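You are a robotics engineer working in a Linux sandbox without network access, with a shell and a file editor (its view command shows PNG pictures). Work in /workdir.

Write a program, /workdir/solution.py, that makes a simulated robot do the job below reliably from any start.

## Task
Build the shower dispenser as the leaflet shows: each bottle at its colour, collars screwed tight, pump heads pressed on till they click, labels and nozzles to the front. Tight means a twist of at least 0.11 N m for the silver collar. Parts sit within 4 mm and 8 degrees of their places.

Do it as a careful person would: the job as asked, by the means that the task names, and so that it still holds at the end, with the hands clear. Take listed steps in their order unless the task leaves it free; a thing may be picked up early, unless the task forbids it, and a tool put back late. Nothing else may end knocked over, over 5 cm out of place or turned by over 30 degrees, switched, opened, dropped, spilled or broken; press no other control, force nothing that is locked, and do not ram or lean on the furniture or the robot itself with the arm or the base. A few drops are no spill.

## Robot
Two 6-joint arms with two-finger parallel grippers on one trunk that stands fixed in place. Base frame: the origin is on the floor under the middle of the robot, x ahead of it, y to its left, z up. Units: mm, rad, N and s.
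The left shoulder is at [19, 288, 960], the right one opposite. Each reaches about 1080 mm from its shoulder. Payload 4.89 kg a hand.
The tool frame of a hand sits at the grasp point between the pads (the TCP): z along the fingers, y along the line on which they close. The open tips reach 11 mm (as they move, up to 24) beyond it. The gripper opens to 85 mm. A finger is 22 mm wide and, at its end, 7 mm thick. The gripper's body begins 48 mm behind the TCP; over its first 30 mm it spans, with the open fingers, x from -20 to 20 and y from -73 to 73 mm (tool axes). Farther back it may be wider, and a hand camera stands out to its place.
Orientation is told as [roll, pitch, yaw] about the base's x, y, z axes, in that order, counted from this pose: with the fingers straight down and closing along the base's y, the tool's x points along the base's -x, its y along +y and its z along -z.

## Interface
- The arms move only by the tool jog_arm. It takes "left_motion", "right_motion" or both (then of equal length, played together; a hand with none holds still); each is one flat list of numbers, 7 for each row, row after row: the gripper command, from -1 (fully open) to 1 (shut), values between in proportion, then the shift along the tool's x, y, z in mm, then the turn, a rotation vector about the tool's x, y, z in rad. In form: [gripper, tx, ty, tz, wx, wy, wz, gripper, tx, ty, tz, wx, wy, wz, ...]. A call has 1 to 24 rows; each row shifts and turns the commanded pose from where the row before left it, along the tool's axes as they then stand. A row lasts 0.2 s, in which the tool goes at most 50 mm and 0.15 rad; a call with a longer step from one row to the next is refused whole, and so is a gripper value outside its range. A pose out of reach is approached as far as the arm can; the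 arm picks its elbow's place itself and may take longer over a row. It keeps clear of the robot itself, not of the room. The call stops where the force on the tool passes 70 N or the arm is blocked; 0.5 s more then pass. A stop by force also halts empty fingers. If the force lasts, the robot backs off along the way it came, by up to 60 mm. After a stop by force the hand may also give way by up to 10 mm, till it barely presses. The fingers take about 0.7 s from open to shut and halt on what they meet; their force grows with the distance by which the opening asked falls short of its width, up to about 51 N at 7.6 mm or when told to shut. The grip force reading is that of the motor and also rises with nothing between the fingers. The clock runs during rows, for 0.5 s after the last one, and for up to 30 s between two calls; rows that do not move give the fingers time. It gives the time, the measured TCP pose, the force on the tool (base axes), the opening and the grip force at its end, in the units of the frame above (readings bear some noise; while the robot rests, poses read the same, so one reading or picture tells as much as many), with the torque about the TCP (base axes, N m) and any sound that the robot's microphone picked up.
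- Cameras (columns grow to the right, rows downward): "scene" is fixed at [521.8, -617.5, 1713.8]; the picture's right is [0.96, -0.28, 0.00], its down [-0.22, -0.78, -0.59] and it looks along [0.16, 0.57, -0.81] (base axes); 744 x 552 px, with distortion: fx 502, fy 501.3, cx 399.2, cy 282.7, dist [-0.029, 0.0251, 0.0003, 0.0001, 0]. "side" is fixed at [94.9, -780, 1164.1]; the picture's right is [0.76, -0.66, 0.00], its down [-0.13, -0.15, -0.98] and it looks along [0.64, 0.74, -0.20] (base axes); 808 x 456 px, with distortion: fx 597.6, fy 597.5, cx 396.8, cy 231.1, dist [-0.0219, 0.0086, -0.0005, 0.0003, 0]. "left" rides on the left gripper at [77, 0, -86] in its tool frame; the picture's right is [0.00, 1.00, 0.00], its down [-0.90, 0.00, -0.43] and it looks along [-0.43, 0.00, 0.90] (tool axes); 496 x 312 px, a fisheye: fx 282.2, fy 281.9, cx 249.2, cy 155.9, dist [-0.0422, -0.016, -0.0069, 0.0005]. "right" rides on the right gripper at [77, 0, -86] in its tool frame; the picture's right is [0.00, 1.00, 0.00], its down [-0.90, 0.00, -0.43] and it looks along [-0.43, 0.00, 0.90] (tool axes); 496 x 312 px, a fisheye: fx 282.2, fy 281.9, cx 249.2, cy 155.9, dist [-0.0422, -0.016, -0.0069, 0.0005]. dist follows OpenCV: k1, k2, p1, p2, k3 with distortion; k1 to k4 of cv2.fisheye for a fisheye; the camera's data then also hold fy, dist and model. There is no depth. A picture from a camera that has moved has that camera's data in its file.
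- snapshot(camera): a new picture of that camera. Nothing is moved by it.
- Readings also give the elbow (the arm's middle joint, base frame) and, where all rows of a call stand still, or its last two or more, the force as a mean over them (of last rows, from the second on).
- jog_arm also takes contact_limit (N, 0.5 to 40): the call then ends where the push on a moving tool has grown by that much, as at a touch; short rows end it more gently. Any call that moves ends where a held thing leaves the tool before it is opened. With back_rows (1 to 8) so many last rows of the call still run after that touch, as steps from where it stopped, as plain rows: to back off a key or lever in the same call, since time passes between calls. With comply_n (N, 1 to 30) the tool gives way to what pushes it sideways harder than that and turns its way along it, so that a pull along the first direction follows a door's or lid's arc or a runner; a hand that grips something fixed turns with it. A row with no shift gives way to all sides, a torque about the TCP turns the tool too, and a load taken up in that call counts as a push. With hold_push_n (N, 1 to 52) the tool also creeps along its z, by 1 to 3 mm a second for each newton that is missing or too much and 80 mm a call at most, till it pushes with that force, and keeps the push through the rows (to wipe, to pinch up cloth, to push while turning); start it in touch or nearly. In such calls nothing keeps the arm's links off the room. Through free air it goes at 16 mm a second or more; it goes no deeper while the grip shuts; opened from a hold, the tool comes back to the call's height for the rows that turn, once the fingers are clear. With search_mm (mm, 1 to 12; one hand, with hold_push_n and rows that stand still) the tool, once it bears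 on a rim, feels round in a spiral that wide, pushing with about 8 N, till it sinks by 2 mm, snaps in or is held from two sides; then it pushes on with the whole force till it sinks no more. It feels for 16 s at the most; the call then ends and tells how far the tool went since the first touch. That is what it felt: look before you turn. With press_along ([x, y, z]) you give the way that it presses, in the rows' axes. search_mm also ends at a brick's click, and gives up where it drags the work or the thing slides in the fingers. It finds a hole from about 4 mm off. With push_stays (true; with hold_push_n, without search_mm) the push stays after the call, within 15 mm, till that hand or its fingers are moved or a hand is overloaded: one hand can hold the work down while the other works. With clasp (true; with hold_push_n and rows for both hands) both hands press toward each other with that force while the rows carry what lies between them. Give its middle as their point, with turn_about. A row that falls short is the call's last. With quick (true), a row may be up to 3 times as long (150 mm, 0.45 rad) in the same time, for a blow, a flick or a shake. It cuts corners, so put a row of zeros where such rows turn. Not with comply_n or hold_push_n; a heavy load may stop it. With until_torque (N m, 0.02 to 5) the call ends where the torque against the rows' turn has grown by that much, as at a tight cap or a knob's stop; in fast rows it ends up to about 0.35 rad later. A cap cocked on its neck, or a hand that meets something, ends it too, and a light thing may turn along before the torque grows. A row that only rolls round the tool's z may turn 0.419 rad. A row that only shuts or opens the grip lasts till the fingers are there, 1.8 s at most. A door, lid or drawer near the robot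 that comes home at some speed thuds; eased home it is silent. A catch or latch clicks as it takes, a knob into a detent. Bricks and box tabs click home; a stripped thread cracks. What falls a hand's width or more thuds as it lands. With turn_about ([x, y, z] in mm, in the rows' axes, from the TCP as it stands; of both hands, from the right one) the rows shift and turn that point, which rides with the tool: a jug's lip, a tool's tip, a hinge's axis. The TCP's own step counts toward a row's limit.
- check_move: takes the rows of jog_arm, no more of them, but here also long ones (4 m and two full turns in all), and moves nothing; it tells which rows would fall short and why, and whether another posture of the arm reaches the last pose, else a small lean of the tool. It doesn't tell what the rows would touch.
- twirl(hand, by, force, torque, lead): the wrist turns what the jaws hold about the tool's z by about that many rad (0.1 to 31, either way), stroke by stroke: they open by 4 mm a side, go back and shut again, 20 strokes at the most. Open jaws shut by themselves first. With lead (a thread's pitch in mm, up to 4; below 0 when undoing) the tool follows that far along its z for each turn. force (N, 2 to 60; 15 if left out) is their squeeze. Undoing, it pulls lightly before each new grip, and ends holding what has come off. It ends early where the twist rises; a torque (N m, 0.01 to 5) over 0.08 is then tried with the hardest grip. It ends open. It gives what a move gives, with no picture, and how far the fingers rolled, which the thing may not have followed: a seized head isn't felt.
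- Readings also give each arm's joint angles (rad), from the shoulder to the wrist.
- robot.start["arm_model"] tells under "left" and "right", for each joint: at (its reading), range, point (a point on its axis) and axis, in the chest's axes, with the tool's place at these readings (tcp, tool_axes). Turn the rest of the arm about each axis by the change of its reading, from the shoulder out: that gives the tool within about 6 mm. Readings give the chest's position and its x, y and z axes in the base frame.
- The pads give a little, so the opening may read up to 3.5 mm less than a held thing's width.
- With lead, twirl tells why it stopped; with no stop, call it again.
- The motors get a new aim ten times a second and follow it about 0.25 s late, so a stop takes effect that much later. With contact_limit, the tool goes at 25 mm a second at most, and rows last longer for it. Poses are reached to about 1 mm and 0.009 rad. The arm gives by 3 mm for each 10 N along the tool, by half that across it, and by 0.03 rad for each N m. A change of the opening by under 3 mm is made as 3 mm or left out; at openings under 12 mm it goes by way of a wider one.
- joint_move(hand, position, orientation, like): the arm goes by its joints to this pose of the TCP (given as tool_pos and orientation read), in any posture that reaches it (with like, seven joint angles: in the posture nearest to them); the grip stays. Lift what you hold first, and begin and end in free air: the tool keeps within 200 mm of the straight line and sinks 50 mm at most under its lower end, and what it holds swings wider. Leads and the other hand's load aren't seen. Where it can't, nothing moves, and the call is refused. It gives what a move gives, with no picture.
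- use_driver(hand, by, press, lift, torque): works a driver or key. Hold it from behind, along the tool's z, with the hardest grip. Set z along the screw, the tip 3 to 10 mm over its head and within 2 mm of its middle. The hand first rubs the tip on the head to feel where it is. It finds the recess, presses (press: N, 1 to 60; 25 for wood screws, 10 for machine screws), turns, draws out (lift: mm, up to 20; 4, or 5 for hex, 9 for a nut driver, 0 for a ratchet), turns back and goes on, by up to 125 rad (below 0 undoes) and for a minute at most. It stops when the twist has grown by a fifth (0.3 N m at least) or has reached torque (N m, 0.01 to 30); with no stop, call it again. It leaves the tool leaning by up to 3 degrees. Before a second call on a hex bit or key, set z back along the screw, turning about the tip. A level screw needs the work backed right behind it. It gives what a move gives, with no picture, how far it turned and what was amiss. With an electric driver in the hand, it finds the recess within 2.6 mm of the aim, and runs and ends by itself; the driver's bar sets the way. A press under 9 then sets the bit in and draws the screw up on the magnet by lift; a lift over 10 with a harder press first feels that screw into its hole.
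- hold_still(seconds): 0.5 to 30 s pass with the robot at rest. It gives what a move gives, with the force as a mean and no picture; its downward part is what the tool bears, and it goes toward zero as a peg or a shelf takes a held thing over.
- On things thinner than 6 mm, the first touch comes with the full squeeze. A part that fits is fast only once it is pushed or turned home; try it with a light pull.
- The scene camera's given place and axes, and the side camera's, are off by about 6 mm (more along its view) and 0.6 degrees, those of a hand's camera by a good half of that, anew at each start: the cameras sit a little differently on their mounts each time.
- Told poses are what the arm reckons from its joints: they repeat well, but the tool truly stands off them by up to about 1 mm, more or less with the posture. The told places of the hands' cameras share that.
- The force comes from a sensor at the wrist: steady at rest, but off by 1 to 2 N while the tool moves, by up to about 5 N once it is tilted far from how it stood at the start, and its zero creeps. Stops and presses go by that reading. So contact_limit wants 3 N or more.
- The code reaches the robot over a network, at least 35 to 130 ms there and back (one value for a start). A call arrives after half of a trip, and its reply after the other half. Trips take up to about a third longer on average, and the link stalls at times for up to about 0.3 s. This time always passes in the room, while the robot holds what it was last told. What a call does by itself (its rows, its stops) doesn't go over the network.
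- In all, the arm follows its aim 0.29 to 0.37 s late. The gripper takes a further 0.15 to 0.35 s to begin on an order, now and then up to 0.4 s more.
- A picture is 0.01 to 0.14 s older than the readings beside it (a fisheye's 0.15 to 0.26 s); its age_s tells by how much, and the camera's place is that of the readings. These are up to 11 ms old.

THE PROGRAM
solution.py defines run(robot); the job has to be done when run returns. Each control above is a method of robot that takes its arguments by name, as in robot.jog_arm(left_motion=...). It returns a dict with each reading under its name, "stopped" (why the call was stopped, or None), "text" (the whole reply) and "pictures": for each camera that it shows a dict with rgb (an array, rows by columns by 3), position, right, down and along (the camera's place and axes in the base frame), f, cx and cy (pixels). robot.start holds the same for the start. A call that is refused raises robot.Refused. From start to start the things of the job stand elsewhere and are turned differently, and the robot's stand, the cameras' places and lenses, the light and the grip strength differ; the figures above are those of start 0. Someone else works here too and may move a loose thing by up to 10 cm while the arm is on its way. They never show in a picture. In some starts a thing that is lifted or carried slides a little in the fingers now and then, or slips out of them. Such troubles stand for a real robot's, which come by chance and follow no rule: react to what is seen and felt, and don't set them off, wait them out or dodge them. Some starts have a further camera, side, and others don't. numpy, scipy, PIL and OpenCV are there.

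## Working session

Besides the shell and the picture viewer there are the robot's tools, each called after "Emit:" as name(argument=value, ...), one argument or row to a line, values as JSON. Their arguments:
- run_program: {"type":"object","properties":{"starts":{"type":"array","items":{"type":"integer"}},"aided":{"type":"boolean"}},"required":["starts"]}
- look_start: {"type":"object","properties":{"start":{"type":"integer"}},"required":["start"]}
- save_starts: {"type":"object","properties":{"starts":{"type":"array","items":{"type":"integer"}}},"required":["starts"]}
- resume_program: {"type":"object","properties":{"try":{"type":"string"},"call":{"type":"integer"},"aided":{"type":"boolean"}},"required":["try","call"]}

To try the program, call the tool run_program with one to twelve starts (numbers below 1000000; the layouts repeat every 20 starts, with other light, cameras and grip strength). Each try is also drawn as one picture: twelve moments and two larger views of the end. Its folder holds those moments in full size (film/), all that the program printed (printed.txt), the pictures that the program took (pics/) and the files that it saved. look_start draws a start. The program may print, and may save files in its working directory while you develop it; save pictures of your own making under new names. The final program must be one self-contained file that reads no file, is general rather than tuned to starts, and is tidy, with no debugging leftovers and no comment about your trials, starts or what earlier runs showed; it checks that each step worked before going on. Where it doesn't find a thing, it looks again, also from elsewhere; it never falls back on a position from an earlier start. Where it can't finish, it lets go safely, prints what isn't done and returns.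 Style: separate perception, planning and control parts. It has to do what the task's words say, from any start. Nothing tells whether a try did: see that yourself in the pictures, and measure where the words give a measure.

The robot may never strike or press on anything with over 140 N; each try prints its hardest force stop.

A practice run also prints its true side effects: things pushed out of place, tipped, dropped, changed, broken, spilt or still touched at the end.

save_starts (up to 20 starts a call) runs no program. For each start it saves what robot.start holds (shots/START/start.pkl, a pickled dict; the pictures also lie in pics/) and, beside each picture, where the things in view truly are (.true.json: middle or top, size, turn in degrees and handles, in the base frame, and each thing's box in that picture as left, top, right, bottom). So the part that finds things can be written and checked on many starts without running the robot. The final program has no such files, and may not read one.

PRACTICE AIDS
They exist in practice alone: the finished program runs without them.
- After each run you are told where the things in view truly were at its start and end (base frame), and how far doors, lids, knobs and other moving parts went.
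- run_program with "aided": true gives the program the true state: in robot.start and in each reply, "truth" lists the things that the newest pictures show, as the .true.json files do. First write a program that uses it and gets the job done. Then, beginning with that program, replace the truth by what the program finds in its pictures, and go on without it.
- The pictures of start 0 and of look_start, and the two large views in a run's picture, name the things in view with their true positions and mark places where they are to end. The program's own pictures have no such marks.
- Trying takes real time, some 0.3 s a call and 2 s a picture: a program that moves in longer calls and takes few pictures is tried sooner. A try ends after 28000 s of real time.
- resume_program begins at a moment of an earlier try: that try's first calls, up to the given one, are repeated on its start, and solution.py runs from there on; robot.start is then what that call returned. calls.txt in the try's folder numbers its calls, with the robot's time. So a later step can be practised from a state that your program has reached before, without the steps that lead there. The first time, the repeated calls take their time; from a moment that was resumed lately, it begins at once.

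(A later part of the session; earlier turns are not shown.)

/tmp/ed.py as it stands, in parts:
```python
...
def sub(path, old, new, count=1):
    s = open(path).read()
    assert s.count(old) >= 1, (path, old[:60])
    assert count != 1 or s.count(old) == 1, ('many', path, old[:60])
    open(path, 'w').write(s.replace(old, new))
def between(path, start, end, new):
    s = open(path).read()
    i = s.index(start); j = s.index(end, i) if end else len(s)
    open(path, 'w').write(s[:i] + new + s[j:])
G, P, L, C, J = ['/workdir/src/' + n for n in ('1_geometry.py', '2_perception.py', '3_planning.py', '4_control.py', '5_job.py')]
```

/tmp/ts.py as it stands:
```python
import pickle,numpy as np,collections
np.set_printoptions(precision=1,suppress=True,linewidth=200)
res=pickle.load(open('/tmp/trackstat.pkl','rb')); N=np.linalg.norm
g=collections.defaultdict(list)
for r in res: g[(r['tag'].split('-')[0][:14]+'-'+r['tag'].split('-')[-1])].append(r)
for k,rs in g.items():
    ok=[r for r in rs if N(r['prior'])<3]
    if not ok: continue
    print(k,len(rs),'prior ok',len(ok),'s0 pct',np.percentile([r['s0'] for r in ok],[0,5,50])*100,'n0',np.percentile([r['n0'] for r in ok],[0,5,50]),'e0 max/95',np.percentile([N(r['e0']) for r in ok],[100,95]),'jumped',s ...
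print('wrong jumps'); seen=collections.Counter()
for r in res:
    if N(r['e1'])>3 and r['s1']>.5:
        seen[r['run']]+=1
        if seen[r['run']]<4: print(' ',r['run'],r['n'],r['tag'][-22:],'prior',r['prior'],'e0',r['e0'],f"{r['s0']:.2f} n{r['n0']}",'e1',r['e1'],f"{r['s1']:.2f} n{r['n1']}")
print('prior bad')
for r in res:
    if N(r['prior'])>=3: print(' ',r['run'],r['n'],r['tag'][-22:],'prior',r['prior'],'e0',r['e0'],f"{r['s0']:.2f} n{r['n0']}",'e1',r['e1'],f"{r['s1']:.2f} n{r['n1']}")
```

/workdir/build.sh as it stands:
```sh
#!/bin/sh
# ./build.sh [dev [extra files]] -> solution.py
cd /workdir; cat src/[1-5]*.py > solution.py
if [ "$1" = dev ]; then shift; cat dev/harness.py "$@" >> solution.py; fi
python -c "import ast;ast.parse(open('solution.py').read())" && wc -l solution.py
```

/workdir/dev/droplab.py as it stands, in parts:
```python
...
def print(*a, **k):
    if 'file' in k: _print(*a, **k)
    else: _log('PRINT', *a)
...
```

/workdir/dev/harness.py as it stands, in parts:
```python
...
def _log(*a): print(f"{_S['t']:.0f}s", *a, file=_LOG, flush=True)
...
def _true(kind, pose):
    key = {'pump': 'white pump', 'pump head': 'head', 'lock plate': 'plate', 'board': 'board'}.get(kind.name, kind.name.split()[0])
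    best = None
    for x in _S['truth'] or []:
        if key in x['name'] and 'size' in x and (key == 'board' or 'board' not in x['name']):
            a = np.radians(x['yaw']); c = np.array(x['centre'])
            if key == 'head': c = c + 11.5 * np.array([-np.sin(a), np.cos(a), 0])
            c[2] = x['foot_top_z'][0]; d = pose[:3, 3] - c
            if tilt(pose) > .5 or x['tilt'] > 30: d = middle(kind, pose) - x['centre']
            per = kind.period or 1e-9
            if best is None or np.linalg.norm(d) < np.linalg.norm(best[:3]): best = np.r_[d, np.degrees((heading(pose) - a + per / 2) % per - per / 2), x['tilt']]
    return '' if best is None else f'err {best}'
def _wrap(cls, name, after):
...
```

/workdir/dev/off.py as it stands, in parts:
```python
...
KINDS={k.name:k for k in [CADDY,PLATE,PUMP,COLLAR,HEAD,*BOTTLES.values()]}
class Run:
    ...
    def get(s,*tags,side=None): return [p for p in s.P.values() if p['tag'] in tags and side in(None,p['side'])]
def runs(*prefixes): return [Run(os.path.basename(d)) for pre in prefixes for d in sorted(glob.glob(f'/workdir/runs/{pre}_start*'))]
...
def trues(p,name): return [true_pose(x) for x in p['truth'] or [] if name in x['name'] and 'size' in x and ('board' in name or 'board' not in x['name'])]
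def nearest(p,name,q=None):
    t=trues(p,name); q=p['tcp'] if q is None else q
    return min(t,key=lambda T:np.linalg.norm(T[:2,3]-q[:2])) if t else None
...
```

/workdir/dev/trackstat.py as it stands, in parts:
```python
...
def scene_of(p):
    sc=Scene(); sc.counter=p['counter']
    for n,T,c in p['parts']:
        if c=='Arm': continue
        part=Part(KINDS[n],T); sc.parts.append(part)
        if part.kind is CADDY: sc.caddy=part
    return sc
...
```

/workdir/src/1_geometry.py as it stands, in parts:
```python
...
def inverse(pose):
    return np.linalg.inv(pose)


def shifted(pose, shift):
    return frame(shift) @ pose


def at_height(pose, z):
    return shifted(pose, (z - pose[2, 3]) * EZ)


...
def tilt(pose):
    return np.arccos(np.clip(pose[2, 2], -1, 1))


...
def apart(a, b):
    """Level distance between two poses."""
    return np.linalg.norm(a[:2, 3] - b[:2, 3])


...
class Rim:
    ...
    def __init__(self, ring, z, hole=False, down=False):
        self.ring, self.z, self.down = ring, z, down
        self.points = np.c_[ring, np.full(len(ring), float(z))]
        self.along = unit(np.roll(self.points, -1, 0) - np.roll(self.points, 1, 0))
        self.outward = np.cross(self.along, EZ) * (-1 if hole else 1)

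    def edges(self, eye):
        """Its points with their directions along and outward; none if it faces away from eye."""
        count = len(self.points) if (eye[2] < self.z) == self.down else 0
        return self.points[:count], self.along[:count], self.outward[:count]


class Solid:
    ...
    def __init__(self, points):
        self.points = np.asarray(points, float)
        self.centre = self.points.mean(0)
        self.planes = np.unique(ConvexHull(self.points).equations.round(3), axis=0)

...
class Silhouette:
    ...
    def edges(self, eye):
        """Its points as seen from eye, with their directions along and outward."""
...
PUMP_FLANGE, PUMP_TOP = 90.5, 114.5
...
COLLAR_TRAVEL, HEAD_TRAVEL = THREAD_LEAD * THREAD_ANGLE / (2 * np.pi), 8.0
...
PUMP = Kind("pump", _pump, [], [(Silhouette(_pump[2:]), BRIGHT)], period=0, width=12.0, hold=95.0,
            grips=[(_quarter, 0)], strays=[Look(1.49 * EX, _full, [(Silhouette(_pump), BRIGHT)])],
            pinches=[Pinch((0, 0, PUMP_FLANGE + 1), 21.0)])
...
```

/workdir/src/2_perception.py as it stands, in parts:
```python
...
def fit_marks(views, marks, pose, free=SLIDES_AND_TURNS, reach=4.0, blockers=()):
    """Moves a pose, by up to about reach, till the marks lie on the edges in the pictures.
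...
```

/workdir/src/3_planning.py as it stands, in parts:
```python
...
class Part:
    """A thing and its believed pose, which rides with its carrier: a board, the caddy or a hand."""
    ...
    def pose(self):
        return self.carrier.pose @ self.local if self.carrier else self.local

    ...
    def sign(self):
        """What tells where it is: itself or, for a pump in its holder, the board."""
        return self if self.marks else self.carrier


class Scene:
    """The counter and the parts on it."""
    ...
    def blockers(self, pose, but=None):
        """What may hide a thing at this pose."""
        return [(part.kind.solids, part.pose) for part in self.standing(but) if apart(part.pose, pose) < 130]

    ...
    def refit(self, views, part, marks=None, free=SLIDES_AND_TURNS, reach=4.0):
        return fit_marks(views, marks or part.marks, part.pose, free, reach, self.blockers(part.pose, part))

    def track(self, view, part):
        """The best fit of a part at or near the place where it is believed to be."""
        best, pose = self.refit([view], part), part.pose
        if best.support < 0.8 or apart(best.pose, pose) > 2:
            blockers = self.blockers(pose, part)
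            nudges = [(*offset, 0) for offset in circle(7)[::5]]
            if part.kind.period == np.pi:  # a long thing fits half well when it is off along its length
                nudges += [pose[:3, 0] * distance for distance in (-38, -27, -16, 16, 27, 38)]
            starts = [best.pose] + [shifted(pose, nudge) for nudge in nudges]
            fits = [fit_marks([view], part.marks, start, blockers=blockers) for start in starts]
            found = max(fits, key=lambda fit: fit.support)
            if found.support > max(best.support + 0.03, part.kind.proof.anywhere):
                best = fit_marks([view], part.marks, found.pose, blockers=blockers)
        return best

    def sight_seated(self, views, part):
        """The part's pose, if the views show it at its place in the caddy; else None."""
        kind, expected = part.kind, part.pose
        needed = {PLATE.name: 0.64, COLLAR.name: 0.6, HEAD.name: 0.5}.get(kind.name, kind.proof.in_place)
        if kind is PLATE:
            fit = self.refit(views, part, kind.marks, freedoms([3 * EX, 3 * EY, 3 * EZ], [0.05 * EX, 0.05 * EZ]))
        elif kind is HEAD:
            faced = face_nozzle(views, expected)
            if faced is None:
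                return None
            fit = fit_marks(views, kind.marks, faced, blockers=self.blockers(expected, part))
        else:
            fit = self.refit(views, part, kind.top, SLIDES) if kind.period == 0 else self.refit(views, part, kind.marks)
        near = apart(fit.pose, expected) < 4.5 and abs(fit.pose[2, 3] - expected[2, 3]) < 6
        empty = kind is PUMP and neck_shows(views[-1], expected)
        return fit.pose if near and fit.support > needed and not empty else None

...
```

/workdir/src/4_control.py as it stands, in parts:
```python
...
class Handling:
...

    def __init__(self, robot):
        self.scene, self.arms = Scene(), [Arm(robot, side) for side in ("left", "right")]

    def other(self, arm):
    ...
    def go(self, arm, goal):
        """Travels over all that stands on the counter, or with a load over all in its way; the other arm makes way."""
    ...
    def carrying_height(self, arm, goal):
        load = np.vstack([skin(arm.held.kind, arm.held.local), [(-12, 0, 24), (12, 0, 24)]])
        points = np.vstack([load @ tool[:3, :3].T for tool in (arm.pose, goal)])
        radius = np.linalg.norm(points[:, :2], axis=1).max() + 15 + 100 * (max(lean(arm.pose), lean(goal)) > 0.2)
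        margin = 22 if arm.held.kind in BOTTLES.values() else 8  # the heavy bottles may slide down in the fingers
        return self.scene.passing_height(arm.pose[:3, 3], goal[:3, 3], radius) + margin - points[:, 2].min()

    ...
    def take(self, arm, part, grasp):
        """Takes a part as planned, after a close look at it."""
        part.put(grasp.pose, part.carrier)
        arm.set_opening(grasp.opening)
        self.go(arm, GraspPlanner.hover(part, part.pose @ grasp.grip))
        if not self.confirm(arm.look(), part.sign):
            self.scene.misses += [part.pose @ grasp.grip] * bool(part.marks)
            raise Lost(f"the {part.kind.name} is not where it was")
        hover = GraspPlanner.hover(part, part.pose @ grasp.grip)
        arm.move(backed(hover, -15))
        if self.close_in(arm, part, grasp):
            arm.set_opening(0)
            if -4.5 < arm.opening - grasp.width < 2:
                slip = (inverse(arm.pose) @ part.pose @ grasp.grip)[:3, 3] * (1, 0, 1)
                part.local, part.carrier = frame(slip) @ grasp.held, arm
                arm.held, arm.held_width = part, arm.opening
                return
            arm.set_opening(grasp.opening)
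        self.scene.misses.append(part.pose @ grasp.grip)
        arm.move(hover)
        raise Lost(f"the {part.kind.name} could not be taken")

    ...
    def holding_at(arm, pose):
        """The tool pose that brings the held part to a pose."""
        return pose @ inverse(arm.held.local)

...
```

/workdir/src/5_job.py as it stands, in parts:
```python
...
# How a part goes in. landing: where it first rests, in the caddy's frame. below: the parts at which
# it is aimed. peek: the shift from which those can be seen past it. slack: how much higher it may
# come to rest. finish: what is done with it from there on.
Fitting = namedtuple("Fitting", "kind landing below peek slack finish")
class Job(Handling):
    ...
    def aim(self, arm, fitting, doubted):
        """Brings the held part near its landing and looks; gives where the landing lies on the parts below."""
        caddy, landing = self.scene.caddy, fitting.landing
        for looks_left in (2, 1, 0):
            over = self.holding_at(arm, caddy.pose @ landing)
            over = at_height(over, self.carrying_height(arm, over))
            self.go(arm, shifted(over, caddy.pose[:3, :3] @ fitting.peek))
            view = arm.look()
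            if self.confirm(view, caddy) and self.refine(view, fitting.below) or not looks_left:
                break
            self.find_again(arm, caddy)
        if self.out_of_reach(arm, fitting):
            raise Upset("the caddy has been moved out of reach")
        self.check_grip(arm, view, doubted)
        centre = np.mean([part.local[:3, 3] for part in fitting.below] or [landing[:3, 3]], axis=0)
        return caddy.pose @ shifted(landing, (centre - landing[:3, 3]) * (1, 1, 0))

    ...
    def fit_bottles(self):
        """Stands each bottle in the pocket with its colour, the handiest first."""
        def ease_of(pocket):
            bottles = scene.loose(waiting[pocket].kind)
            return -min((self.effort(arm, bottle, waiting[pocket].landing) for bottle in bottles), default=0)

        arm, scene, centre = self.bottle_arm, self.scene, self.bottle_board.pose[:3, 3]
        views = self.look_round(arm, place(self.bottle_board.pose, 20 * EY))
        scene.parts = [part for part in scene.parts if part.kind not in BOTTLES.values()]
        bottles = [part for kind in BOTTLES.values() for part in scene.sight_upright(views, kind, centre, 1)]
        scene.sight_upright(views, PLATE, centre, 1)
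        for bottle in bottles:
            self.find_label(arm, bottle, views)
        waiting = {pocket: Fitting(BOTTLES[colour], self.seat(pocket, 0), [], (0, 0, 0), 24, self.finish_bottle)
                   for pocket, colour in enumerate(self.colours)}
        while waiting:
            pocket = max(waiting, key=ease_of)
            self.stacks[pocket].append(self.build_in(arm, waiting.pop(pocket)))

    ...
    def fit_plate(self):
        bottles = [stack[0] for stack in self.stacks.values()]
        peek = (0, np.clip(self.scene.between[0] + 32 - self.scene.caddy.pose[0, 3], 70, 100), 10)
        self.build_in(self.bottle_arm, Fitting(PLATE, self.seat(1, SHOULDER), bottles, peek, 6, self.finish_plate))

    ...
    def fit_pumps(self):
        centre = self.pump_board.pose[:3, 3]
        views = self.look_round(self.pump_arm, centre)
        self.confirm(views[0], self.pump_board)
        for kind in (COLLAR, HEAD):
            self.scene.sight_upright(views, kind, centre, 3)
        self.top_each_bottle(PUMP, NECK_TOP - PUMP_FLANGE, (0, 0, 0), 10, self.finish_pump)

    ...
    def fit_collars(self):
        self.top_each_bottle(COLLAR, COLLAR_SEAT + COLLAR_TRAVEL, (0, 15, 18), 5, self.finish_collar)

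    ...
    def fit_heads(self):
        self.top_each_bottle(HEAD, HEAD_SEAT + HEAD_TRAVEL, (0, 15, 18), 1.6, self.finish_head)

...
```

View /workdir/v/m.png

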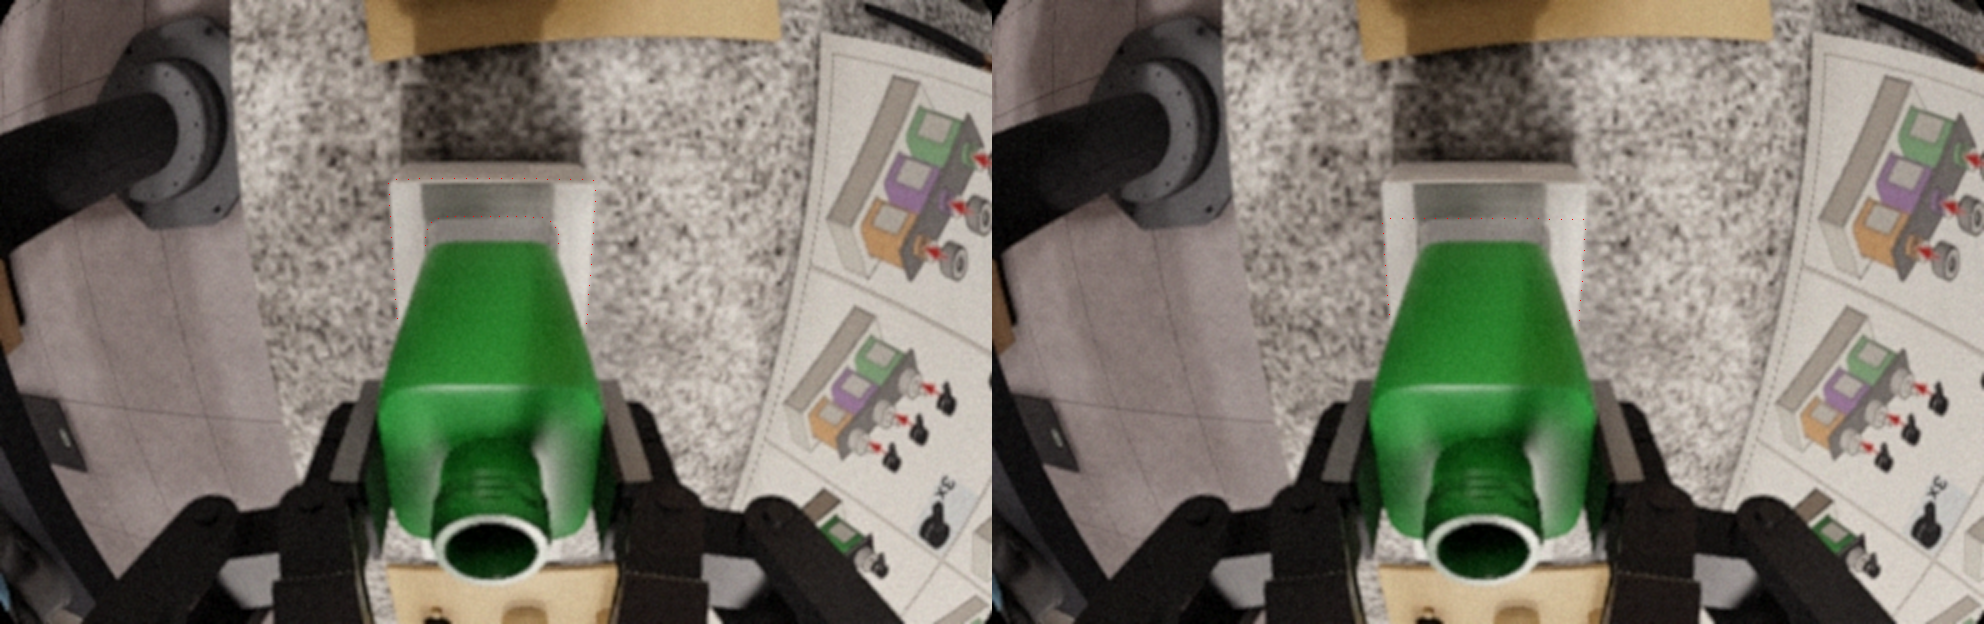

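```bash
cd /workdir; cat > /tmp/v2.py <<'E'
exec(open('/workdir/dev/trackstat.py').read().split("if __name__")[0])
import collections
def one(d):
    R=Run(d); out=[]; k=0
    for p in R.P.values():
        if p['tag']!='fit_bottles-aim' or not trues(p,'caddy'): continue
        k+=1
        if k>5: break
        sc=scene_of(p); U=trues(p,'caddy')[0]; c=sc.caddy; v=p['v']
        if apart(c.pose,U)>3: continue
        e=lambda T: np.r_[(inverse(U)@T)[:2,3]]
        f0=sc.refit([v],c); bl=sc.blockers(c.pose,c)
        fits=[fit_marks([v],c.marks,shifted(c.pose,c.pose[:3,0]*s),blockers=bl) for s in (-38,-27,-16,-7,7,16,27,38)]
        wrong=[f for f in fits if apart(f.pose,U)>4]
        w=max(wrong,key=lambda f:f.support); w2=max(wrong,key=lambda f:f.support*f.edges)
        t=inverse(U)@p['tool']; pocket=round(t[0,3]/60); cam=np.sign(t[0,0]) if abs(t[0,0])>.5 else 0
        out.append((int(p['tcp'][2]>1010),'mid' if pocket==0 else 'out' if cam==pocket else 'in' if cam else 'side',p['tcp'][2],f0.support,f0.edges,abs(e(f0.pose)[0]),w.support,w.support-f0.support,w2.support*w2.edges/(f0.support*f0.edges)))
    return out
ds=[os.path.basename(d) for pre in ('032','030','027','026','020','017','021') for d in sorted(glob.glob(f'/workdir/runs/{pre}_start*'))]
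with Pool(2) as P: res=sum(P.map(one,ds,1),[])
g=collections.defaultdict(list)
for r in res: g[r[:2]].append(r[2:])
print('z s0 n0 |ex| wrong_s wrong-s0 count_ratio')
for k in sorted(g):
    a=np.array(g[k]); print(k,len(a)); print('   min',a.min(0)); print('   med',np.median(a,0)); print('   max',a.max(0))
E
OMP_NUM_THREADS=1 python3 /tmp/v2.py
```

```text
z s0 n0 |ex| wrong_s wrong-s0 count_ratio
(0, 'in') 15
   min [963.9    0.83 129.     0.01   0.63  -0.3    0.66]
   med [978.3    0.89 135.     0.24   0.68  -0.22   0.74]
   max [980.7    0.97 154.     0.91   0.73  -0.17   0.81]
(0, 'out') 28
   min [964.8    0.56  62.     0.01   0.66  -0.18   0.84]
   med [978.55   0.76  64.5    0.42   0.75  -0.04   1.03]
   max [979.7    0.91  68.     2.29   0.84   0.24   1.58]
(1, 'in') 23
   min [1019.6     0.75   88.      0.      0.56   -0.24    0.74]
   med [1056.2     0.83  159.      0.55    0.67   -0.15    0.82]
   max [1058.7     0.98  174.      1.93    0.86   -0.09    0.96]
(1, 'mid') 37
   min [1041.2     0.78   88.      0.      0.62   -0.32    0.65]
   med [1055.7     0.92  109.      0.27    0.76   -0.16    0.82]
   max [1059.7     0.98  166.      1.64    0.84   -0.1     0.93]
(1, 'out') 19
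   min [1034.4     0.85   73.      0.01    0.59   -0.37    0.76]
   med [1055.6     0.92   79.      0.29    0.71   -0.22    0.84]
   max [1058.4     0.99   84.      1.46    0.84   -0.03    0.97]
```

```bash
cd /workdir && cp -r src dev/src_ctx10 && cat dev/ed.py && ./build.sh >/dev/null; diff solution.py dev/sol_028.py; cp dev/sol_028.py solution.py; cat > /tmp/v3.py <<'E'
exec(open('/workdir/dev/off.py').read())
import collections
g=collections.defaultdict(list)
land={'lock plate':95,'pump':10+106-90.5,'collar':10+93+7.84,'pump head':138}
for R in runs('032','030','017'):
    for p in R.P.values():
        if p['tag'].endswith('-aim') and p['held']:
            n=p['held'][0]; g['bottle' if 'bottle' in n else n].append(p['held'][1][2,3]-p['counter']-land.get(n,10))
for k,v in g.items(): print(k,len(v),np.percentile(v,[0,10,50,90,100]))
E
python3 /tmp/v3.py
```

```text
import re
def sub(path, old, new, count=1):
    s = open(path).read()
    assert s.count(old) >= 1, (path, old[:60])
    assert count != 1 or s.count(old) == 1, ('many', path, old[:60])
    open(path, 'w').write(s.replace(old, new))
def between(path, start, end, new):
    s = open(path).read()
    i = s.index(start); j = s.index(end, i) if end else len(s)
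    open(path, 'w').write(s[:i] + new + s[j:])
G, P, L, C, J = ['/workdir/src/' + n for n in ('1_geometry.py', '2_perception.py', '3_planning.py', '4_control.py', '5_job.py')]
1415,1416c1415
<     # Where a part that catches is tried next: shifts across and along the line on which the fingers close.
<     PROBES = ((0, 0), (1.6, 0), (-1.6, 0), (0, 1.6), (0, -1.6), *product((1.5, -1.5), repeat=2), (3.2, 0), (-3.2, 0))
---
>     PROBES = ((0, 0), (1.6, 0), (-1.6, 0), (0, 1.6), (0, -1.6), (3.2, 0), (-3.2, 0))  # across and along the grip
bottle 79 [ 32.2   33.14  47.6  115.89 125.9 ]
lock plate 16 [39.52 40.84 42.21 43.   43.27]
pump 48 [96.41 97.17 98.15 99.1  99.7 ]
collar 48 [53.26 53.86 54.71 55.59 56.56]
pump head 48 [22.72 26.62 33.95 36.7  37.3 ]
```

```bash
cd /workdir && python3 - <<'E'
exec(open('dev/ed.py').read())
between(C,'    # Where a part that catches is tried next','\n    def __init__(self, robot):\n        self.scene','    PROBES = ((0, 0), (1.6, 0), (-1.6, 0), (0, 1.6), (0, -1.6), (3.2, 0), (-3.2, 0))  # across and along the grip\n')
sub(L,'''            found = max(fits, key=lambda fit: fit.support)
            if found.support >''','''            # A pose that merely hides more of the marks may have more support, but it finds fewer edges.
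            fuller = [fit for fit in fits if fit.support * fit.edges > best.support * best.edges]
            found = max(fuller, key=lambda fit: fit.support, default=best)
            if found.support >''')
sub(J,'''            over = self.holding_at(arm, caddy.pose @ landing)
            over = at_height(over, self.carrying_height(arm, over))
            self.go(arm, shifted(over, caddy.pose[:3, :3] @ fitting.peek))
''','''            self.go(arm, self.holding_at(arm, caddy.pose @ shifted(landing, fitting.peek)))
''')
sub(J,'''# it is aimed. peek: the shift from which those can be seen past it. slack: how much higher it may
# come to rest. finish: what is done with it from there on.''','''# it is aimed. peek: the shift from the landing at which those and the caddy can be seen past it.
# slack: how much higher it may come to rest. finish: what is done with it from there on.''')
sub(J,"[], (0, 0, 0), 24, self.finish_bottle)","[], (0, 0, 122), 24, self.finish_bottle)")
sub(J,"70, 100), 10)","70, 100), 42)")
sub(J,"NECK_TOP - PUMP_FLANGE, (0, 0, 0), 10,","NECK_TOP - PUMP_FLANGE, (0, 0, 98), 10,")
sub(J,"COLLAR_SEAT + COLLAR_TRAVEL, (0, 15, 18), 5","COLLAR_SEAT + COLLAR_TRAVEL, (0, 15, 55), 5")
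sub(J,"HEAD_SEAT + HEAD_TRAVEL, (0, 15, 18), 1.6","HEAD_SEAT + HEAD_TRAVEL, (0, 15, 35), 1.6")
E
grep -n -A4 "^def shifted" src/1_geometry.py; diff -r src dev/src_ctx10
cat >> dev/harness.py <<'E'
_wrap(Scene, 'track', lambda f, sc, view, part: apart(f.pose, part.pose) > 3 and _log(f"#{_S['n']} JUMP {part.kind.name} sup {f.support:.2f} n{f.edges} d", (f.pose - part.pose)[:3, 3], _true(part.kind, f.pose)))
E
cp /tmp/trackstat.pkl /tmp/trackstat_old.pkl; OMP_NUM_THREADS=1 python3 dev/trackstat.py 032 030 027 026 020 017; python3 /tmp/ts.py | sed -n '/wrong jumps/,/prior bad/p'
```

```text
69:def shifted(pose, shift):
70-    return frame(shift) @ pose
71-
72-
73-def at_height(pose, z):
diff -r src/3_planning.py dev/src_ctx10/3_planning.py
110,112c110
<             # A pose that merely hides more of the marks may have more support, but it finds fewer edges.
<             fuller = [fit for fit in fits if fit.support * fit.edges > best.support * best.edges]
<             found = max(fuller, key=lambda fit: fit.support, default=best)
---
>             found = max(fits, key=lambda fit: fit.support)
diff -r src/4_control.py dev/src_ctx10/4_control.py
132c132,133
<     PROBES = ((0, 0), (1.6, 0), (-1.6, 0), (0, 1.6), (0, -1.6), (3.2, 0), (-3.2, 0))  # across and along the grip
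---
>     # Where a part that catches is tried next: shifts across and along the line on which the fingers close.
>     PROBES = ((0, 0), (1.6, 0), (-1.6, 0), (0, 1.6), (0, -1.6), *product((1.5, -1.5), repeat=2), (3.2, 0), (-3.2, 0))
diff -r src/5_job.py dev/src_ctx10/5_job.py
8,9c8,9
< # it is aimed. peek: the shift from the landing at which those and the caddy can be seen past it.
< # slack: how much higher it may come to rest. finish: what is done with it from there on.
---
> # it is aimed. peek: the shift from which those can be seen past it. slack: how much higher it may
> # come to rest. finish: what is done with it from there on.
260c260,262
<             self.go(arm, self.holding_at(arm, caddy.pose @ shifted(landing, fitting.peek)))
---
>             over = self.holding_at(arm, caddy.pose @ landing)
>             over = at_height(over, self.carrying_height(arm, over))
>             self.go(arm, shifted(over, caddy.pose[:3, :3] @ fitting.peek))
361c363
<         waiting = {pocket: Fitting(BOTTLES[colour], self.seat(pocket, 0), [], (0, 0, 122), 24, self.finish_bottle)
---
>         waiting = {pocket: Fitting(BOTTLES[colour], self.seat(pocket, 0), [], (0, 0, 0), 24, self.finish_bottle)
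378c380
<         peek = (0, np.clip(self.scene.between[0] + 32 - self.scene.caddy.pose[0, 3], 70, 100), 42)
---
>         peek = (0, np.clip(self.scene.between[0] + 32 - self.scene.caddy.pose[0, 3], 70, 100), 10)
401c403
<         self.top_each_bottle(PUMP, NECK_TOP - PUMP_FLANGE, (0, 0, 98), 10, self.finish_pump)
---
>         self.top_each_bottle(PUMP, NECK_TOP - PUMP_FLANGE, (0, 0, 0), 10, self.finish_pump)
408c410
<         self.top_each_bottle(COLLAR, COLLAR_SEAT + COLLAR_TRAVEL, (0, 15, 55), 5, self.finish_collar)
---
>         self.top_each_bottle(COLLAR, COLLAR_SEAT + COLLAR_TRAVEL, (0, 15, 18), 5, self.finish_collar)
459c461
<         self.top_each_bottle(HEAD, HEAD_SEAT + HEAD_TRAVEL, (0, 15, 35), 1.6, self.finish_head)
---
>         self.top_each_bottle(HEAD, HEAD_SEAT + HEAD_TRAVEL, (0, 15, 18), 1.6, self.finish_head)
1015
wrong jumps
  026_start85 21 fit_bottles-aim prior [-0.2  1.6] e0 [0.2 1.5] 0.57 n64 e1 [-6.2  1.5] 0.76 n72
  020_start76 74 _heads-true_up-inspect prior [-0.2  0.2] e0 [2.9 0.7] 0.90 n86 e1 [2.9 0.7] 0.90 n86
  017_start68 68 _heads-true_up-inspect prior [ 0.  -0.1] e0 [ 3.7 -0.1] 0.91 n84 e1 [ 3.7 -0.1] 0.91 n84
prior bad
```

```bash
cd /workdir; cat > /tmp/v4.py <<'E'
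exec(open('/workdir/dev/off.py').read())
from multiprocessing import Pool
src=open('/workdir/dev/src_ctx10/3_planning.py').read()
import textwrap
ns=globals(); exec(textwrap.dedent(src[src.index('    def track('):src.index('    def sight_seated')]).replace('def track','def old_track'),ns)
key={'pump':'white pump','pump head':'head','lock plate':'plate'}
def one(d):
    R=Run(d); out=[]
    for p in R.P.values():
        if p['tag'].split('-')[-1] not in('take','close_in'): continue
        sc=Scene(); sc.counter=p['counter']
        sc.parts=[Part(KINDS[n],T) for n,T,c in p['parts'] if c!='Arm']
        if not sc.parts: continue
        part=min(sc.parts,key=lambda q:np.linalg.norm((q.pose[:3,3]-p['tcp'])[:2]))
        if part.kind is PUMP or tilt(part.pose)>.1: continue
        U=nearest(p,key.get(part.kind.name,part.kind.name.split()[0]),part.pose[:3,3])
        if U is None: continue
        a=old_track(sc,p['v'],part); b=sc.track(p['v'],part)
        out.append((d,p['n'],p['tag'].split('-')[-1],part.kind.name,apart(part.pose,U),apart(a.pose,U),a.support,a.edges,apart(b.pose,U),b.support,b.edges,apart(a.pose,b.pose)))
    return out
ds=[os.path.basename(d) for pre in ('032','030','027','026','020','017','021') for d in sorted(glob.glob(f'/workdir/runs/{pre}_start*'))]
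with Pool(2) as P: res=sum(P.map(one,ds,1),[])
print(len(res)); f=lambda r:' '.join(f'{x:.2f}' if isinstance(x,float) else str(x) for x in r)
print('differ'); [print(' ',f(r)) for r in res if r[-1]>.5]
print('accepted but off >2.5'); [print(' ',f(r)) for r in res if r[8]>2.5 and r[9]>.42]
E
OMP_NUM_THREADS=1 timeout 570 python3 /tmp/v4.py | head -70
```

```text
783
differ
accepted but off >2.5
  030_start185 57 take collar 2.03 2.62 0.79 93 2.62 0.79 93 0.00
  030_start185 58 close_in collar 2.62 3.04 0.77 93 3.04 0.77 93 0.00
  030_start185 61 close_in collar 2.37 2.58 0.80 93 2.58 0.80 93 0.00
  030_start185 68 close_in pump head 2.22 2.81 0.81 122 2.81 0.81 122 0.00
```

```bash
cd /workdir && ./build.sh dev && python3 -c "import ast;ast.parse(open('solution.py').read())"
```

```text
2214 solution.py
```

Emit:
run_program(
  starts=[200,185,76,180,198,85],
  aided=true,
)

```text
start 200: the program ran to its end; ended at 793 s after 386 calls; force stops 0; side effects: none; picture: runs/035_start200/film.png
truly, at the start (base frame, mm): dispenser caddy middle [703.0, -110.0, 857.0], turned 138.0 degrees; green shampoo bottle middle [740.0, 135.0, 899.0], turned -84.0 degrees; white pump middle [747.0, -275.0, 906.0], turned -90.0 degrees; purple conditioner bottle middle [722.0, 294.0, 899.0], turned -84.0 degrees; white pump middle [747.0, -355.0, 906.0], turned -90.0 degrees; orange body wash bottle middle [719.0, 230.0, 899.0], turned 89.0 degrees; white pump middle [747.0, -435.0, 906.0], turned -90.0 degrees; black lock plate middle [641.0, 204.0, 857.0], turned -84.0 degrees; silver collar middle [690.0, -275.0, 855.0], turned -90.0 degrees; black pump head middle [628.0, -295.0, 856.0], turned -6.0 degrees; silver collar middle [690.0, -355.0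, 855.0], turned -90.0 degrees; black pump head middle [630.0, -356.0, 856.0], turned 0.0 degrees; silver collar middle [690.0, -435.0, 855.0], turned -90.0 degrees; black pump head middle [630.0, -436.0, 856.0], turned 0.0 degrees; bottle board middle [691.0, 210.0, 846.0], turned -84.0 degrees; pump board middle [685.0, -355.0, 878.0], turned -90.0 degrees
truly, at the end (base frame, mm): dispenser caddy middle [670.0, -74.0, 857.0], turned -91.0 degrees; green shampoo bottle middle [670.0, -14.0, 901.0], turned -90.0 degrees; white pump middle [669.0, -14.0, 921.0], turned -92.0 degrees; purple conditioner bottle middle [670.0, -74.0, 901.0], turned -93.0 degrees; white pump middle [669.0, -74.0, 921.0], turned -92.0 degrees; orange body wash bottle middle [669.0, -134.0, 901.0], turned -94.0 degrees; white pump middle [669.0, -134.0, 921.0], turned -87.0 degrees; black lock plate middle [670.0, -73.0, 935.0], turned -90.0 degrees; silver collar middle [670.0, -14.0, 950.0], turned -99.0 degrees; black pump head middle [657.0, -13.0, 978.0], turned -91.0 degrees; silver collar middle [670.0, -74.0, 950.0], turned -104.0 degrees; black pump head middle [658.0, -74.0, 978.0], turned -91.0 degrees; silver collar middle [669.0, -134.0, 950.0], turned -88.0 degrees; black pump head middle [658.0, -134.0, 978.0], turned -90.0 degrees; pump board middle [685.0, -355.0, 878.0], turned -90.0 degrees
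truly, parts that move: UV steriliser start button slides from 0 (shut) to 2 (open) mm: -0 at the start, -0 to -0 on the way, -0 at the end; wax pot's bail turns from 0 (shut) to 180 (open) degrees: -0 at the start, -0 to -0 on the way, -0 at the end; make-up drawer slides from 0 (shut) to 360 (open) mm: 0 at the start, 0 to 0 on the way, 0 at the end; UV steriliser lid turns from 0 (shut) to 105 (open) degrees: -0 at the start, -0 to -0 on the way, -0 at the end; heated roller set switch turns from 0 (shut) to 14 (open) degrees: -0 at the start, -0 to -0 on the way, -0 at the end; nail drawer slides from 0 (shut) to 360 (open) mm: 0 at the start, 0 to 0 on the way, 0 at the end
The dispenser is built.
t 793 pics 70 real 1288

start 185: the program ran to its end; ended at 776 s after 385 calls; force stops 0; side effects: none; picture: runs/035_start185/film.png
truly, at the start (base frame, mm): dispenser caddy middle [578.0, 23.0, 857.0], turned -76.0 degrees; green shampoo bottle middle [628.0, 208.0, 899.0], turned -85.0 degrees; white pump middle [643.0, -182.0, 906.0], turned -87.0 degrees; purple conditioner bottle middle [614.0, 367.0, 899.0], turned -85.0 degrees; white pump middle [646.0, -262.0, 906.0], turned -87.0 degrees; orange body wash bottle middle [621.0, 287.0, 899.0], turned -85.0 degrees; white pump middle [650.0, -342.0, 906.0], turned -87.0 degrees; black lock plate middle [531.0, 280.0, 857.0], turned -85.0 degrees; silver collar middle [586.0, -185.0, 855.0], turned -87.0 degrees; black pump head middle [526.0, -189.0, 856.0], turned 3.0 degrees; silver collar middle [590.0, -265.0, 855.0], turned -87.0 degrees; black pump head middle [510.0, -264.0, 856.0], turned -31.0 degrees; silver collar middle [593.0, -345.0, 855.0], turned -87.0 degrees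; black pump head middle [533.0, -348.0, 856.0], turned 3.0 degrees; pump board middle [585.0, -265.0, 878.0], turned -87.0 degrees; bottle board middle [581.0, 284.0, 846.0], turned -85.0 degrees
truly, at the end (base frame, mm): dispenser caddy middle [562.0, 9.0, 857.0], turned -91.0 degrees; green shampoo bottle middle [563.0, 70.0, 901.0], turned -92.0 degrees; white pump middle [564.0, 70.0, 921.0], turned -89.0 degrees; purple conditioner bottle middle [562.0, 9.0, 901.0], turned -93.0 degrees; white pump middle [562.0, 9.0, 921.0], turned -75.0 degrees; orange body wash bottle middle [562.0, -51.0, 901.0], turned -92.0 degrees; white pump middle [562.0, -52.0, 921.0], turned -85.0 degrees; black lock plate middle [564.0, 10.0, 935.0], turned -91.0 degrees; silver collar middle [563.0, 70.0, 950.0], turned -86.0 degrees; black pump head middle [552.0, 70.0, 978.0], turned -88.0 degrees; silver collar middle [562.0, 9.0, 950.0], turned -87.0 degrees; black pump head middle [550.0, -52.0, 978.0], turned -89.0 degrees; silver collar middle [562.0, -51.0, 950.0], turned -87.0 degrees; black pump head middle [551.0, 9.0, 978.0], turned -88.0 degrees; bottle board middle [581.0, 284.0, 846.0], turned -85.0 degrees; pump board middle [585.0, -265.0, 878.0], turned -87.0 degrees
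truly, parts that move: UV steriliser start button slides from 0 (shut) to 2 (open) mm: -0 at the start, -0 to -0 on the way, -0 at the end; wax pot's bail turns from 0 (shut) to 180 (open) degrees: -0 at the start, -0 to -0 on the way, -0 at the end; nail drawer slides from 0 (shut) to 360 (open) mm: 0 at the start, 0 to 0 on the way, 0 at the end
The dispenser is built.
t 776 pics 70 real 1219

start 76: the program ran to its end; ended at 736 s after 382 calls; force stops 0; side effects: none; picture: runs/035_start76/film.png
truly, at the start (base frame, mm): dispenser caddy middle [681.0, -61.0, 857.0], turned -34.0 degrees; green shampoo bottle middle [736.0, 168.0, 899.0], turned -83.0 degrees; white pump middle [758.0, -234.0, 906.0], turned -86.0 degrees; purple conditioner bottle middle [716.0, 327.0, 899.0], turned -83.0 degrees; white pump middle [763.0, -314.0, 906.0], turned -86.0 degrees; orange body wash bottle middle [726.0, 248.0, 899.0], turned -83.0 degrees; white pump middle [769.0, -394.0, 906.0], turned -86.0 degrees; black lock plate middle [637.0, 237.0, 857.0], turned -83.0 degrees; silver collar middle [701.0, -238.0, 855.0], turned -86.0 degrees; black pump head middle [641.0, -243.0, 856.0], turned 4.0 degrees; silver collar middle [707.0, -318.0, 855.0], turned -86.0 degrees; black pump head middle [647.0, -321.0, 856.0], turned 111.0 degrees; silver collar middle [712.0, -397.0, 855.0], turned -86.0 degrees; black pump head middle [633.0, -410.0, 856.0], turned -138.0 degrees; pump board middle [702.0, -318.0, 878.0], turned -86.0 degrees; wax pot's bail middle [875.0, -480.0, 899.0], turned to -0.0 degrees (shut 0.0, open 180.0)
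truly, at the end (base frame, mm): dispenser caddy middle [674.0, -37.0, 857.0], turned -91.0 degrees; green shampoo bottle middle [674.0, 23.0, 901.0], turned -92.0 degrees; white pump middle [675.0, 23.0, 921.0], turned -88.0 degrees; purple conditioner bottle middle [674.0, -37.0, 901.0], turned -92.0 degrees; white pump middle [674.0, -37.0, 921.0], turned -80.0 degrees; orange body wash bottle middle [673.0, -97.0, 901.0], turned -93.0 degrees; white pump middle [673.0, -97.0, 921.0], turned -90.0 degrees; black lock plate middle [673.0, -36.0, 935.0], turned -91.0 degrees; silver collar middle [674.0, 23.0, 950.0], turned -89.0 degrees; black pump head middle [664.0, 23.0, 978.0], turned -89.0 degrees; silver collar middle [674.0, -37.0, 950.0], turned -84.0 degrees; black pump head middle [663.0, -37.0, 978.0], turned -90.0 degrees; silver collar middle [673.0, -97.0, 950.0], turned -86.0 degrees; black pump head middle [662.0, -97.0, 978.0], turned -89.0 degrees; pump board middle [696.0, -323.0, 878.0], turned -86.0 degrees
truly, parts that move: wax pot's bail turns from 0 (shut) to 180 (open) degrees: -0 at the start, -0 to -0 on the way, -0 at the end; make-up drawer slides from 0 (shut) to 360 (open) mm: 0 at the start, 0 to 0 on the way, 0 at the end; UV steriliser start button slides from 0 (shut) to 2 (open) mm: -0 at the start, -0 to -0 on the way, -0 at the end; heated roller set switch turns from 0 (shut) to 14 (open) degrees: -0 at the start, -0 to -0 on the way, -0 at the end; steamer nozzle turns from 0 (shut) to 30 (open) degrees: -0 at the start, -0 to -0 on the way, -0 at the end; nail drawer slides from 0 (shut) to 360 (open) mm: 0 at the start, 0 to 0 on the way, 0 at the end
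The dispenser is built.
t 736 pics 70 real 1166

start 180: the program ran to its end; ended at 847 s after 417 calls; force stops 0; side effects: none; picture: runs/035_start180/film.png
truly, at the start (base frame, mm): dispenser caddy middle [703.0, -110.0, 857.0], turned 138.0 degrees; green shampoo bottle middle [740.0, 135.0, 899.0], turned -84.0 degrees; white pump middle [747.0, -275.0, 906.0], turned -90.0 degrees; purple conditioner bottle middle [722.0, 294.0, 899.0], turned -84.0 degrees; white pump middle [747.0, -355.0, 906.0], turned -90.0 degrees; orange body wash bottle middle [719.0, 230.0, 899.0], turned 89.0 degrees; white pump middle [747.0, -435.0, 906.0], turned -90.0 degrees; black lock plate middle [641.0, 204.0, 857.0], turned -84.0 degrees; silver collar middle [690.0, -275.0, 855.0], turned -90.0 degrees; black pump head middle [628.0, -295.0, 856.0], turned -6.0 degrees; silver collar middle [690.0, -355.0, 855.0], turned -90.0 degrees; black pump head middle [630.0, -356.0, 856.0], turned 0.0 degrees; silver collar middle [690.0, -435.0, 855.0], turned -90.0 degrees; black pump head middle [630.0, -436.0, 856.0], turned 0.0 degrees; pump board middle [685.0, -355.0, 878.0], turned -90.0 degrees; bottle board middle [691.0, 210.0, 846.0], turned -84.0 degrees
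truly, at the end (base frame, mm): dispenser caddy middle [669.0, -75.0, 857.0], turned -91.0 degrees; green shampoo bottle middle [669.0, -15.0, 901.0], turned -92.0 degrees; white pump middle [669.0, -16.0, 921.0], turned -86.0 degrees; purple conditioner bottle middle [669.0, -75.0, 901.0], turned -90.0 degrees; white pump middle [668.0, -75.0, 921.0], turned -101.0 degrees; orange body wash bottle middle [669.0, -135.0, 901.0], turned -92.0 degrees; white pump middle [669.0, -136.0, 921.0], turned -96.0 degrees; black lock plate middle [669.0, -76.0, 935.0], turned -90.0 degrees; silver collar middle [669.0, -15.0, 950.0], turned -95.0 degrees; black pump head middle [657.0, -15.0, 978.0], turned -91.0 degrees; silver collar middle [669.0, -75.0, 950.0], turned -92.0 degrees; black pump head middle [657.0, -75.0, 978.0], turned -92.0 degrees; silver collar middle [669.0, -135.0, 950.0], turned -89.0 degrees; black pump head middle [657.0, -136.0, 978.0], turned -92.0 degrees; pump board middle [685.0, -355.0, 878.0], turned -90.0 degrees
truly, parts that move: wax pot's bail turns from 0 (shut) to 180 (open) degrees: -0 at the start, -0 to -0 on the way, -0 at the end; make-up drawer slides from 0 (shut) to 360 (open) mm: 0 at the start, 0 to 0 on the way, 0 at the end; UV steriliser start button slides from 0 (shut) to 2 (open) mm: -0 at the start, -0 to -0 on the way, -0 at the end; UV steriliser lid turns from 0 (shut) to 105 (open) degrees: -0 at the start, -0 to -0 on the way, -0 at the end; heated roller set switch turns from 0 (shut) to 14 (open) degrees: -0 at the start, -0 to -0 on the way, -0 at the end; nail drawer slides from 0 (shut) to 360 (open) mm: 0 at the start, 0 to 0 on the way, 0 at the end
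Looking again: the caddy is not where it was.
Looking again: the caddy slipped out of the fingers.
The dispenser is built.
t 847 pics 79 real 1349

start 198: the program ran to its end; ended at 773 s after 389 calls; force stops 0; side effects: none; picture: runs/035_start198/film.png
truly, at the start (base frame, mm): dispenser caddy middle [755.0, 138.0, 857.0], turned -81.0 degrees; green shampoo bottle middle [773.0, 315.0, 899.0], turned -92.0 degrees; white pump middle [790.0, -61.0, 906.0], turned -85.0 degrees; purple conditioner bottle middle [796.0, 473.0, 899.0], turned 150.0 degrees; white pump middle [797.0, -141.0, 906.0], turned -85.0 degrees; orange body wash bottle middle [775.0, 395.0, 899.0], turned -92.0 degrees; white pump middle [804.0, -220.0, 906.0], turned -85.0 degrees; black lock plate middle [686.0, 398.0, 857.0], turned -92.0 degrees; silver collar middle [733.0, -66.0, 855.0], turned -85.0 degrees; black pump head middle [678.0, -65.0, 856.0], turned -60.0 degrees; silver collar middle [740.0, -146.0, 855.0], turned -85.0 degrees; black pump head middle [681.0, -152.0, 856.0], turned 5.0 degrees; silver collar middle [748.0, -225.0, 855.0], turned -85.0 degrees; black pump head middle [693.0, -241.0, 856.0], turned -105.0 degrees; pump board middle [735.0, -146.0, 878.0], turned -85.0 degrees; bottle board middle [736.0, 396.0, 846.0], turned -92.0 degrees
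truly, at the end (base frame, mm): dispenser caddy middle [667.0, 104.0, 857.0], turned -90.0 degrees; green shampoo bottle middle [667.0, 163.0, 901.0], turned -91.0 degrees; white pump middle [667.0, 163.0, 921.0], turned -84.0 degrees; purple conditioner bottle middle [667.0, 104.0, 901.0], turned -93.0 degrees; white pump middle [667.0, 105.0, 921.0], turned -95.0 degrees; orange body wash bottle middle [667.0, 44.0, 901.0], turned -92.0 degrees; white pump middle [667.0, 43.0, 921.0], turned -98.0 degrees; black lock plate middle [666.0, 104.0, 935.0], turned -90.0 degrees; silver collar middle [667.0, 163.0, 950.0], turned -81.0 degrees; black pump head middle [656.0, 162.0, 978.0], turned -87.0 degrees; silver collar middle [667.0, 104.0, 950.0], turned -85.0 degrees; black pump head middle [656.0, 104.0, 978.0], turned -89.0 degrees; silver collar middle [667.0, 44.0, 950.0], turned -85.0 degrees; black pump head middle [656.0, 43.0, 978.0], turned -89.0 degrees; bottle board middle [735.0, 396.0, 846.0], turned -92.0 degrees
truly, parts that move: wax pot's bail turns from 0 (shut) to 180 (open) degrees: -0 at the start, -0 to -0 on the way, -0 at the end; make-up drawer slides from 0 (shut) to 360 (open) mm: 0 at the start, 0 to 0 on the way, 0 at the end; UV steriliser start button slides from 0 (shut) to 2 (open) mm: -0 at the start, -0 to -0 on the way, -0 at the end; UV steriliser lid turns from 0 (shut) to 105 (open) degrees: -0 at the start, -0 to -0 on the way, -0 at the end; steamer nozzle turns from 0 (shut) to 30 (open) degrees: -0 at the start, -0 to -0 on the way, -0 at the end; nail drawer slides from 0 (shut) to 360 (open) mm: 0 at the start, 0 to 0 on the way, 0 at the end
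The dispenser is built.
t 773 pics 71 real 1218

start 85: the program ran to its end; ended at 765 s after 385 calls; force stops 0; side effects: none; picture: runs/035_start85/film.png
truly, at the start (base frame, mm): dispenser caddy middle [578.0, 23.0, 857.0], turned -76.0 degrees; green shampoo bottle middle [628.0, 208.0, 899.0], turned -85.0 degrees; white pump middle [643.0, -182.0, 906.0], turned -87.0 degrees; purple conditioner bottle middle [614.0, 367.0, 899.0], turned -85.0 degrees; white pump middle [646.0, -262.0, 906.0], turned -87.0 degrees; orange body wash bottle middle [621.0, 287.0, 899.0], turned -85.0 degrees; white pump middle [650.0, -342.0, 906.0], turned -87.0 degrees; black lock plate middle [531.0, 280.0, 857.0], turned -85.0 degrees; silver collar middle [586.0, -185.0, 855.0], turned -87.0 degrees; black pump head middle [526.0, -189.0, 856.0], turned 3.0 degrees; silver collar middle [590.0, -265.0, 855.0], turned -87.0 degrees; black pump head middle [510.0, -264.0, 856.0], turned -31.0 degrees; silver collar middle [593.0, -345.0, 855.0], turned -87.0 degrees; black pump head middle [533.0, -348.0, 856.0], turned 3.0 degrees; wax pot's bail middle [775.0, -430.0, 899.0], turned to -0.0 degrees (shut 0.0, open 180.0); pump board middle [585.0, -265.0, 878.0], turned -87.0 degrees
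truly, at the end (base frame, mm): dispenser caddy middle [563.0, 10.0, 857.0], turned -90.0 degrees; green shampoo bottle middle [563.0, 70.0, 901.0], turned -93.0 degrees; white pump middle [563.0, 69.0, 921.0], turned -96.0 degrees; purple conditioner bottle middle [563.0, 10.0, 901.0], turned -93.0 degrees; white pump middle [563.0, 10.0, 921.0], turned -108.0 degrees; orange body wash bottle middle [563.0, -50.0, 901.0], turned -92.0 degrees; white pump middle [563.0, -51.0, 921.0], turned -99.0 degrees; black lock plate middle [562.0, 9.0, 935.0], turned -90.0 degrees; silver collar middle [563.0, 70.0, 950.0], turned -87.0 degrees; black pump head middle [551.0, 69.0, 978.0], turned -89.0 degrees; silver collar middle [563.0, 10.0, 950.0], turned -86.0 degrees; black pump head middle [551.0, -50.0, 979.0], turned -92.0 degrees; silver collar middle [563.0, -50.0, 950.0], turned -94.0 degrees; black pump head middle [552.0, 10.0, 978.0], turned -92.0 degrees; bottle board middle [581.0, 284.0, 846.0], turned -85.0 degrees; pump board middle [584.0, -265.0, 878.0], turned -87.0 degrees
truly, parts that move: wax pot's bail turns from 0 (shut) to 180 (open) degrees: -0 at the start, -0 to -0 on the way, -0 at the end; UV steriliser start button slides from 0 (shut) to 2 (open) mm: -0 at the start, -0 to -0 on the way, -0 at the end; nail drawer slides from 0 (shut) to 360 (open) mm: 0 at the start, 0 to 0 on the way, 0 at the end
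The dispenser is built.
t 765 pics 70 real 1239
```

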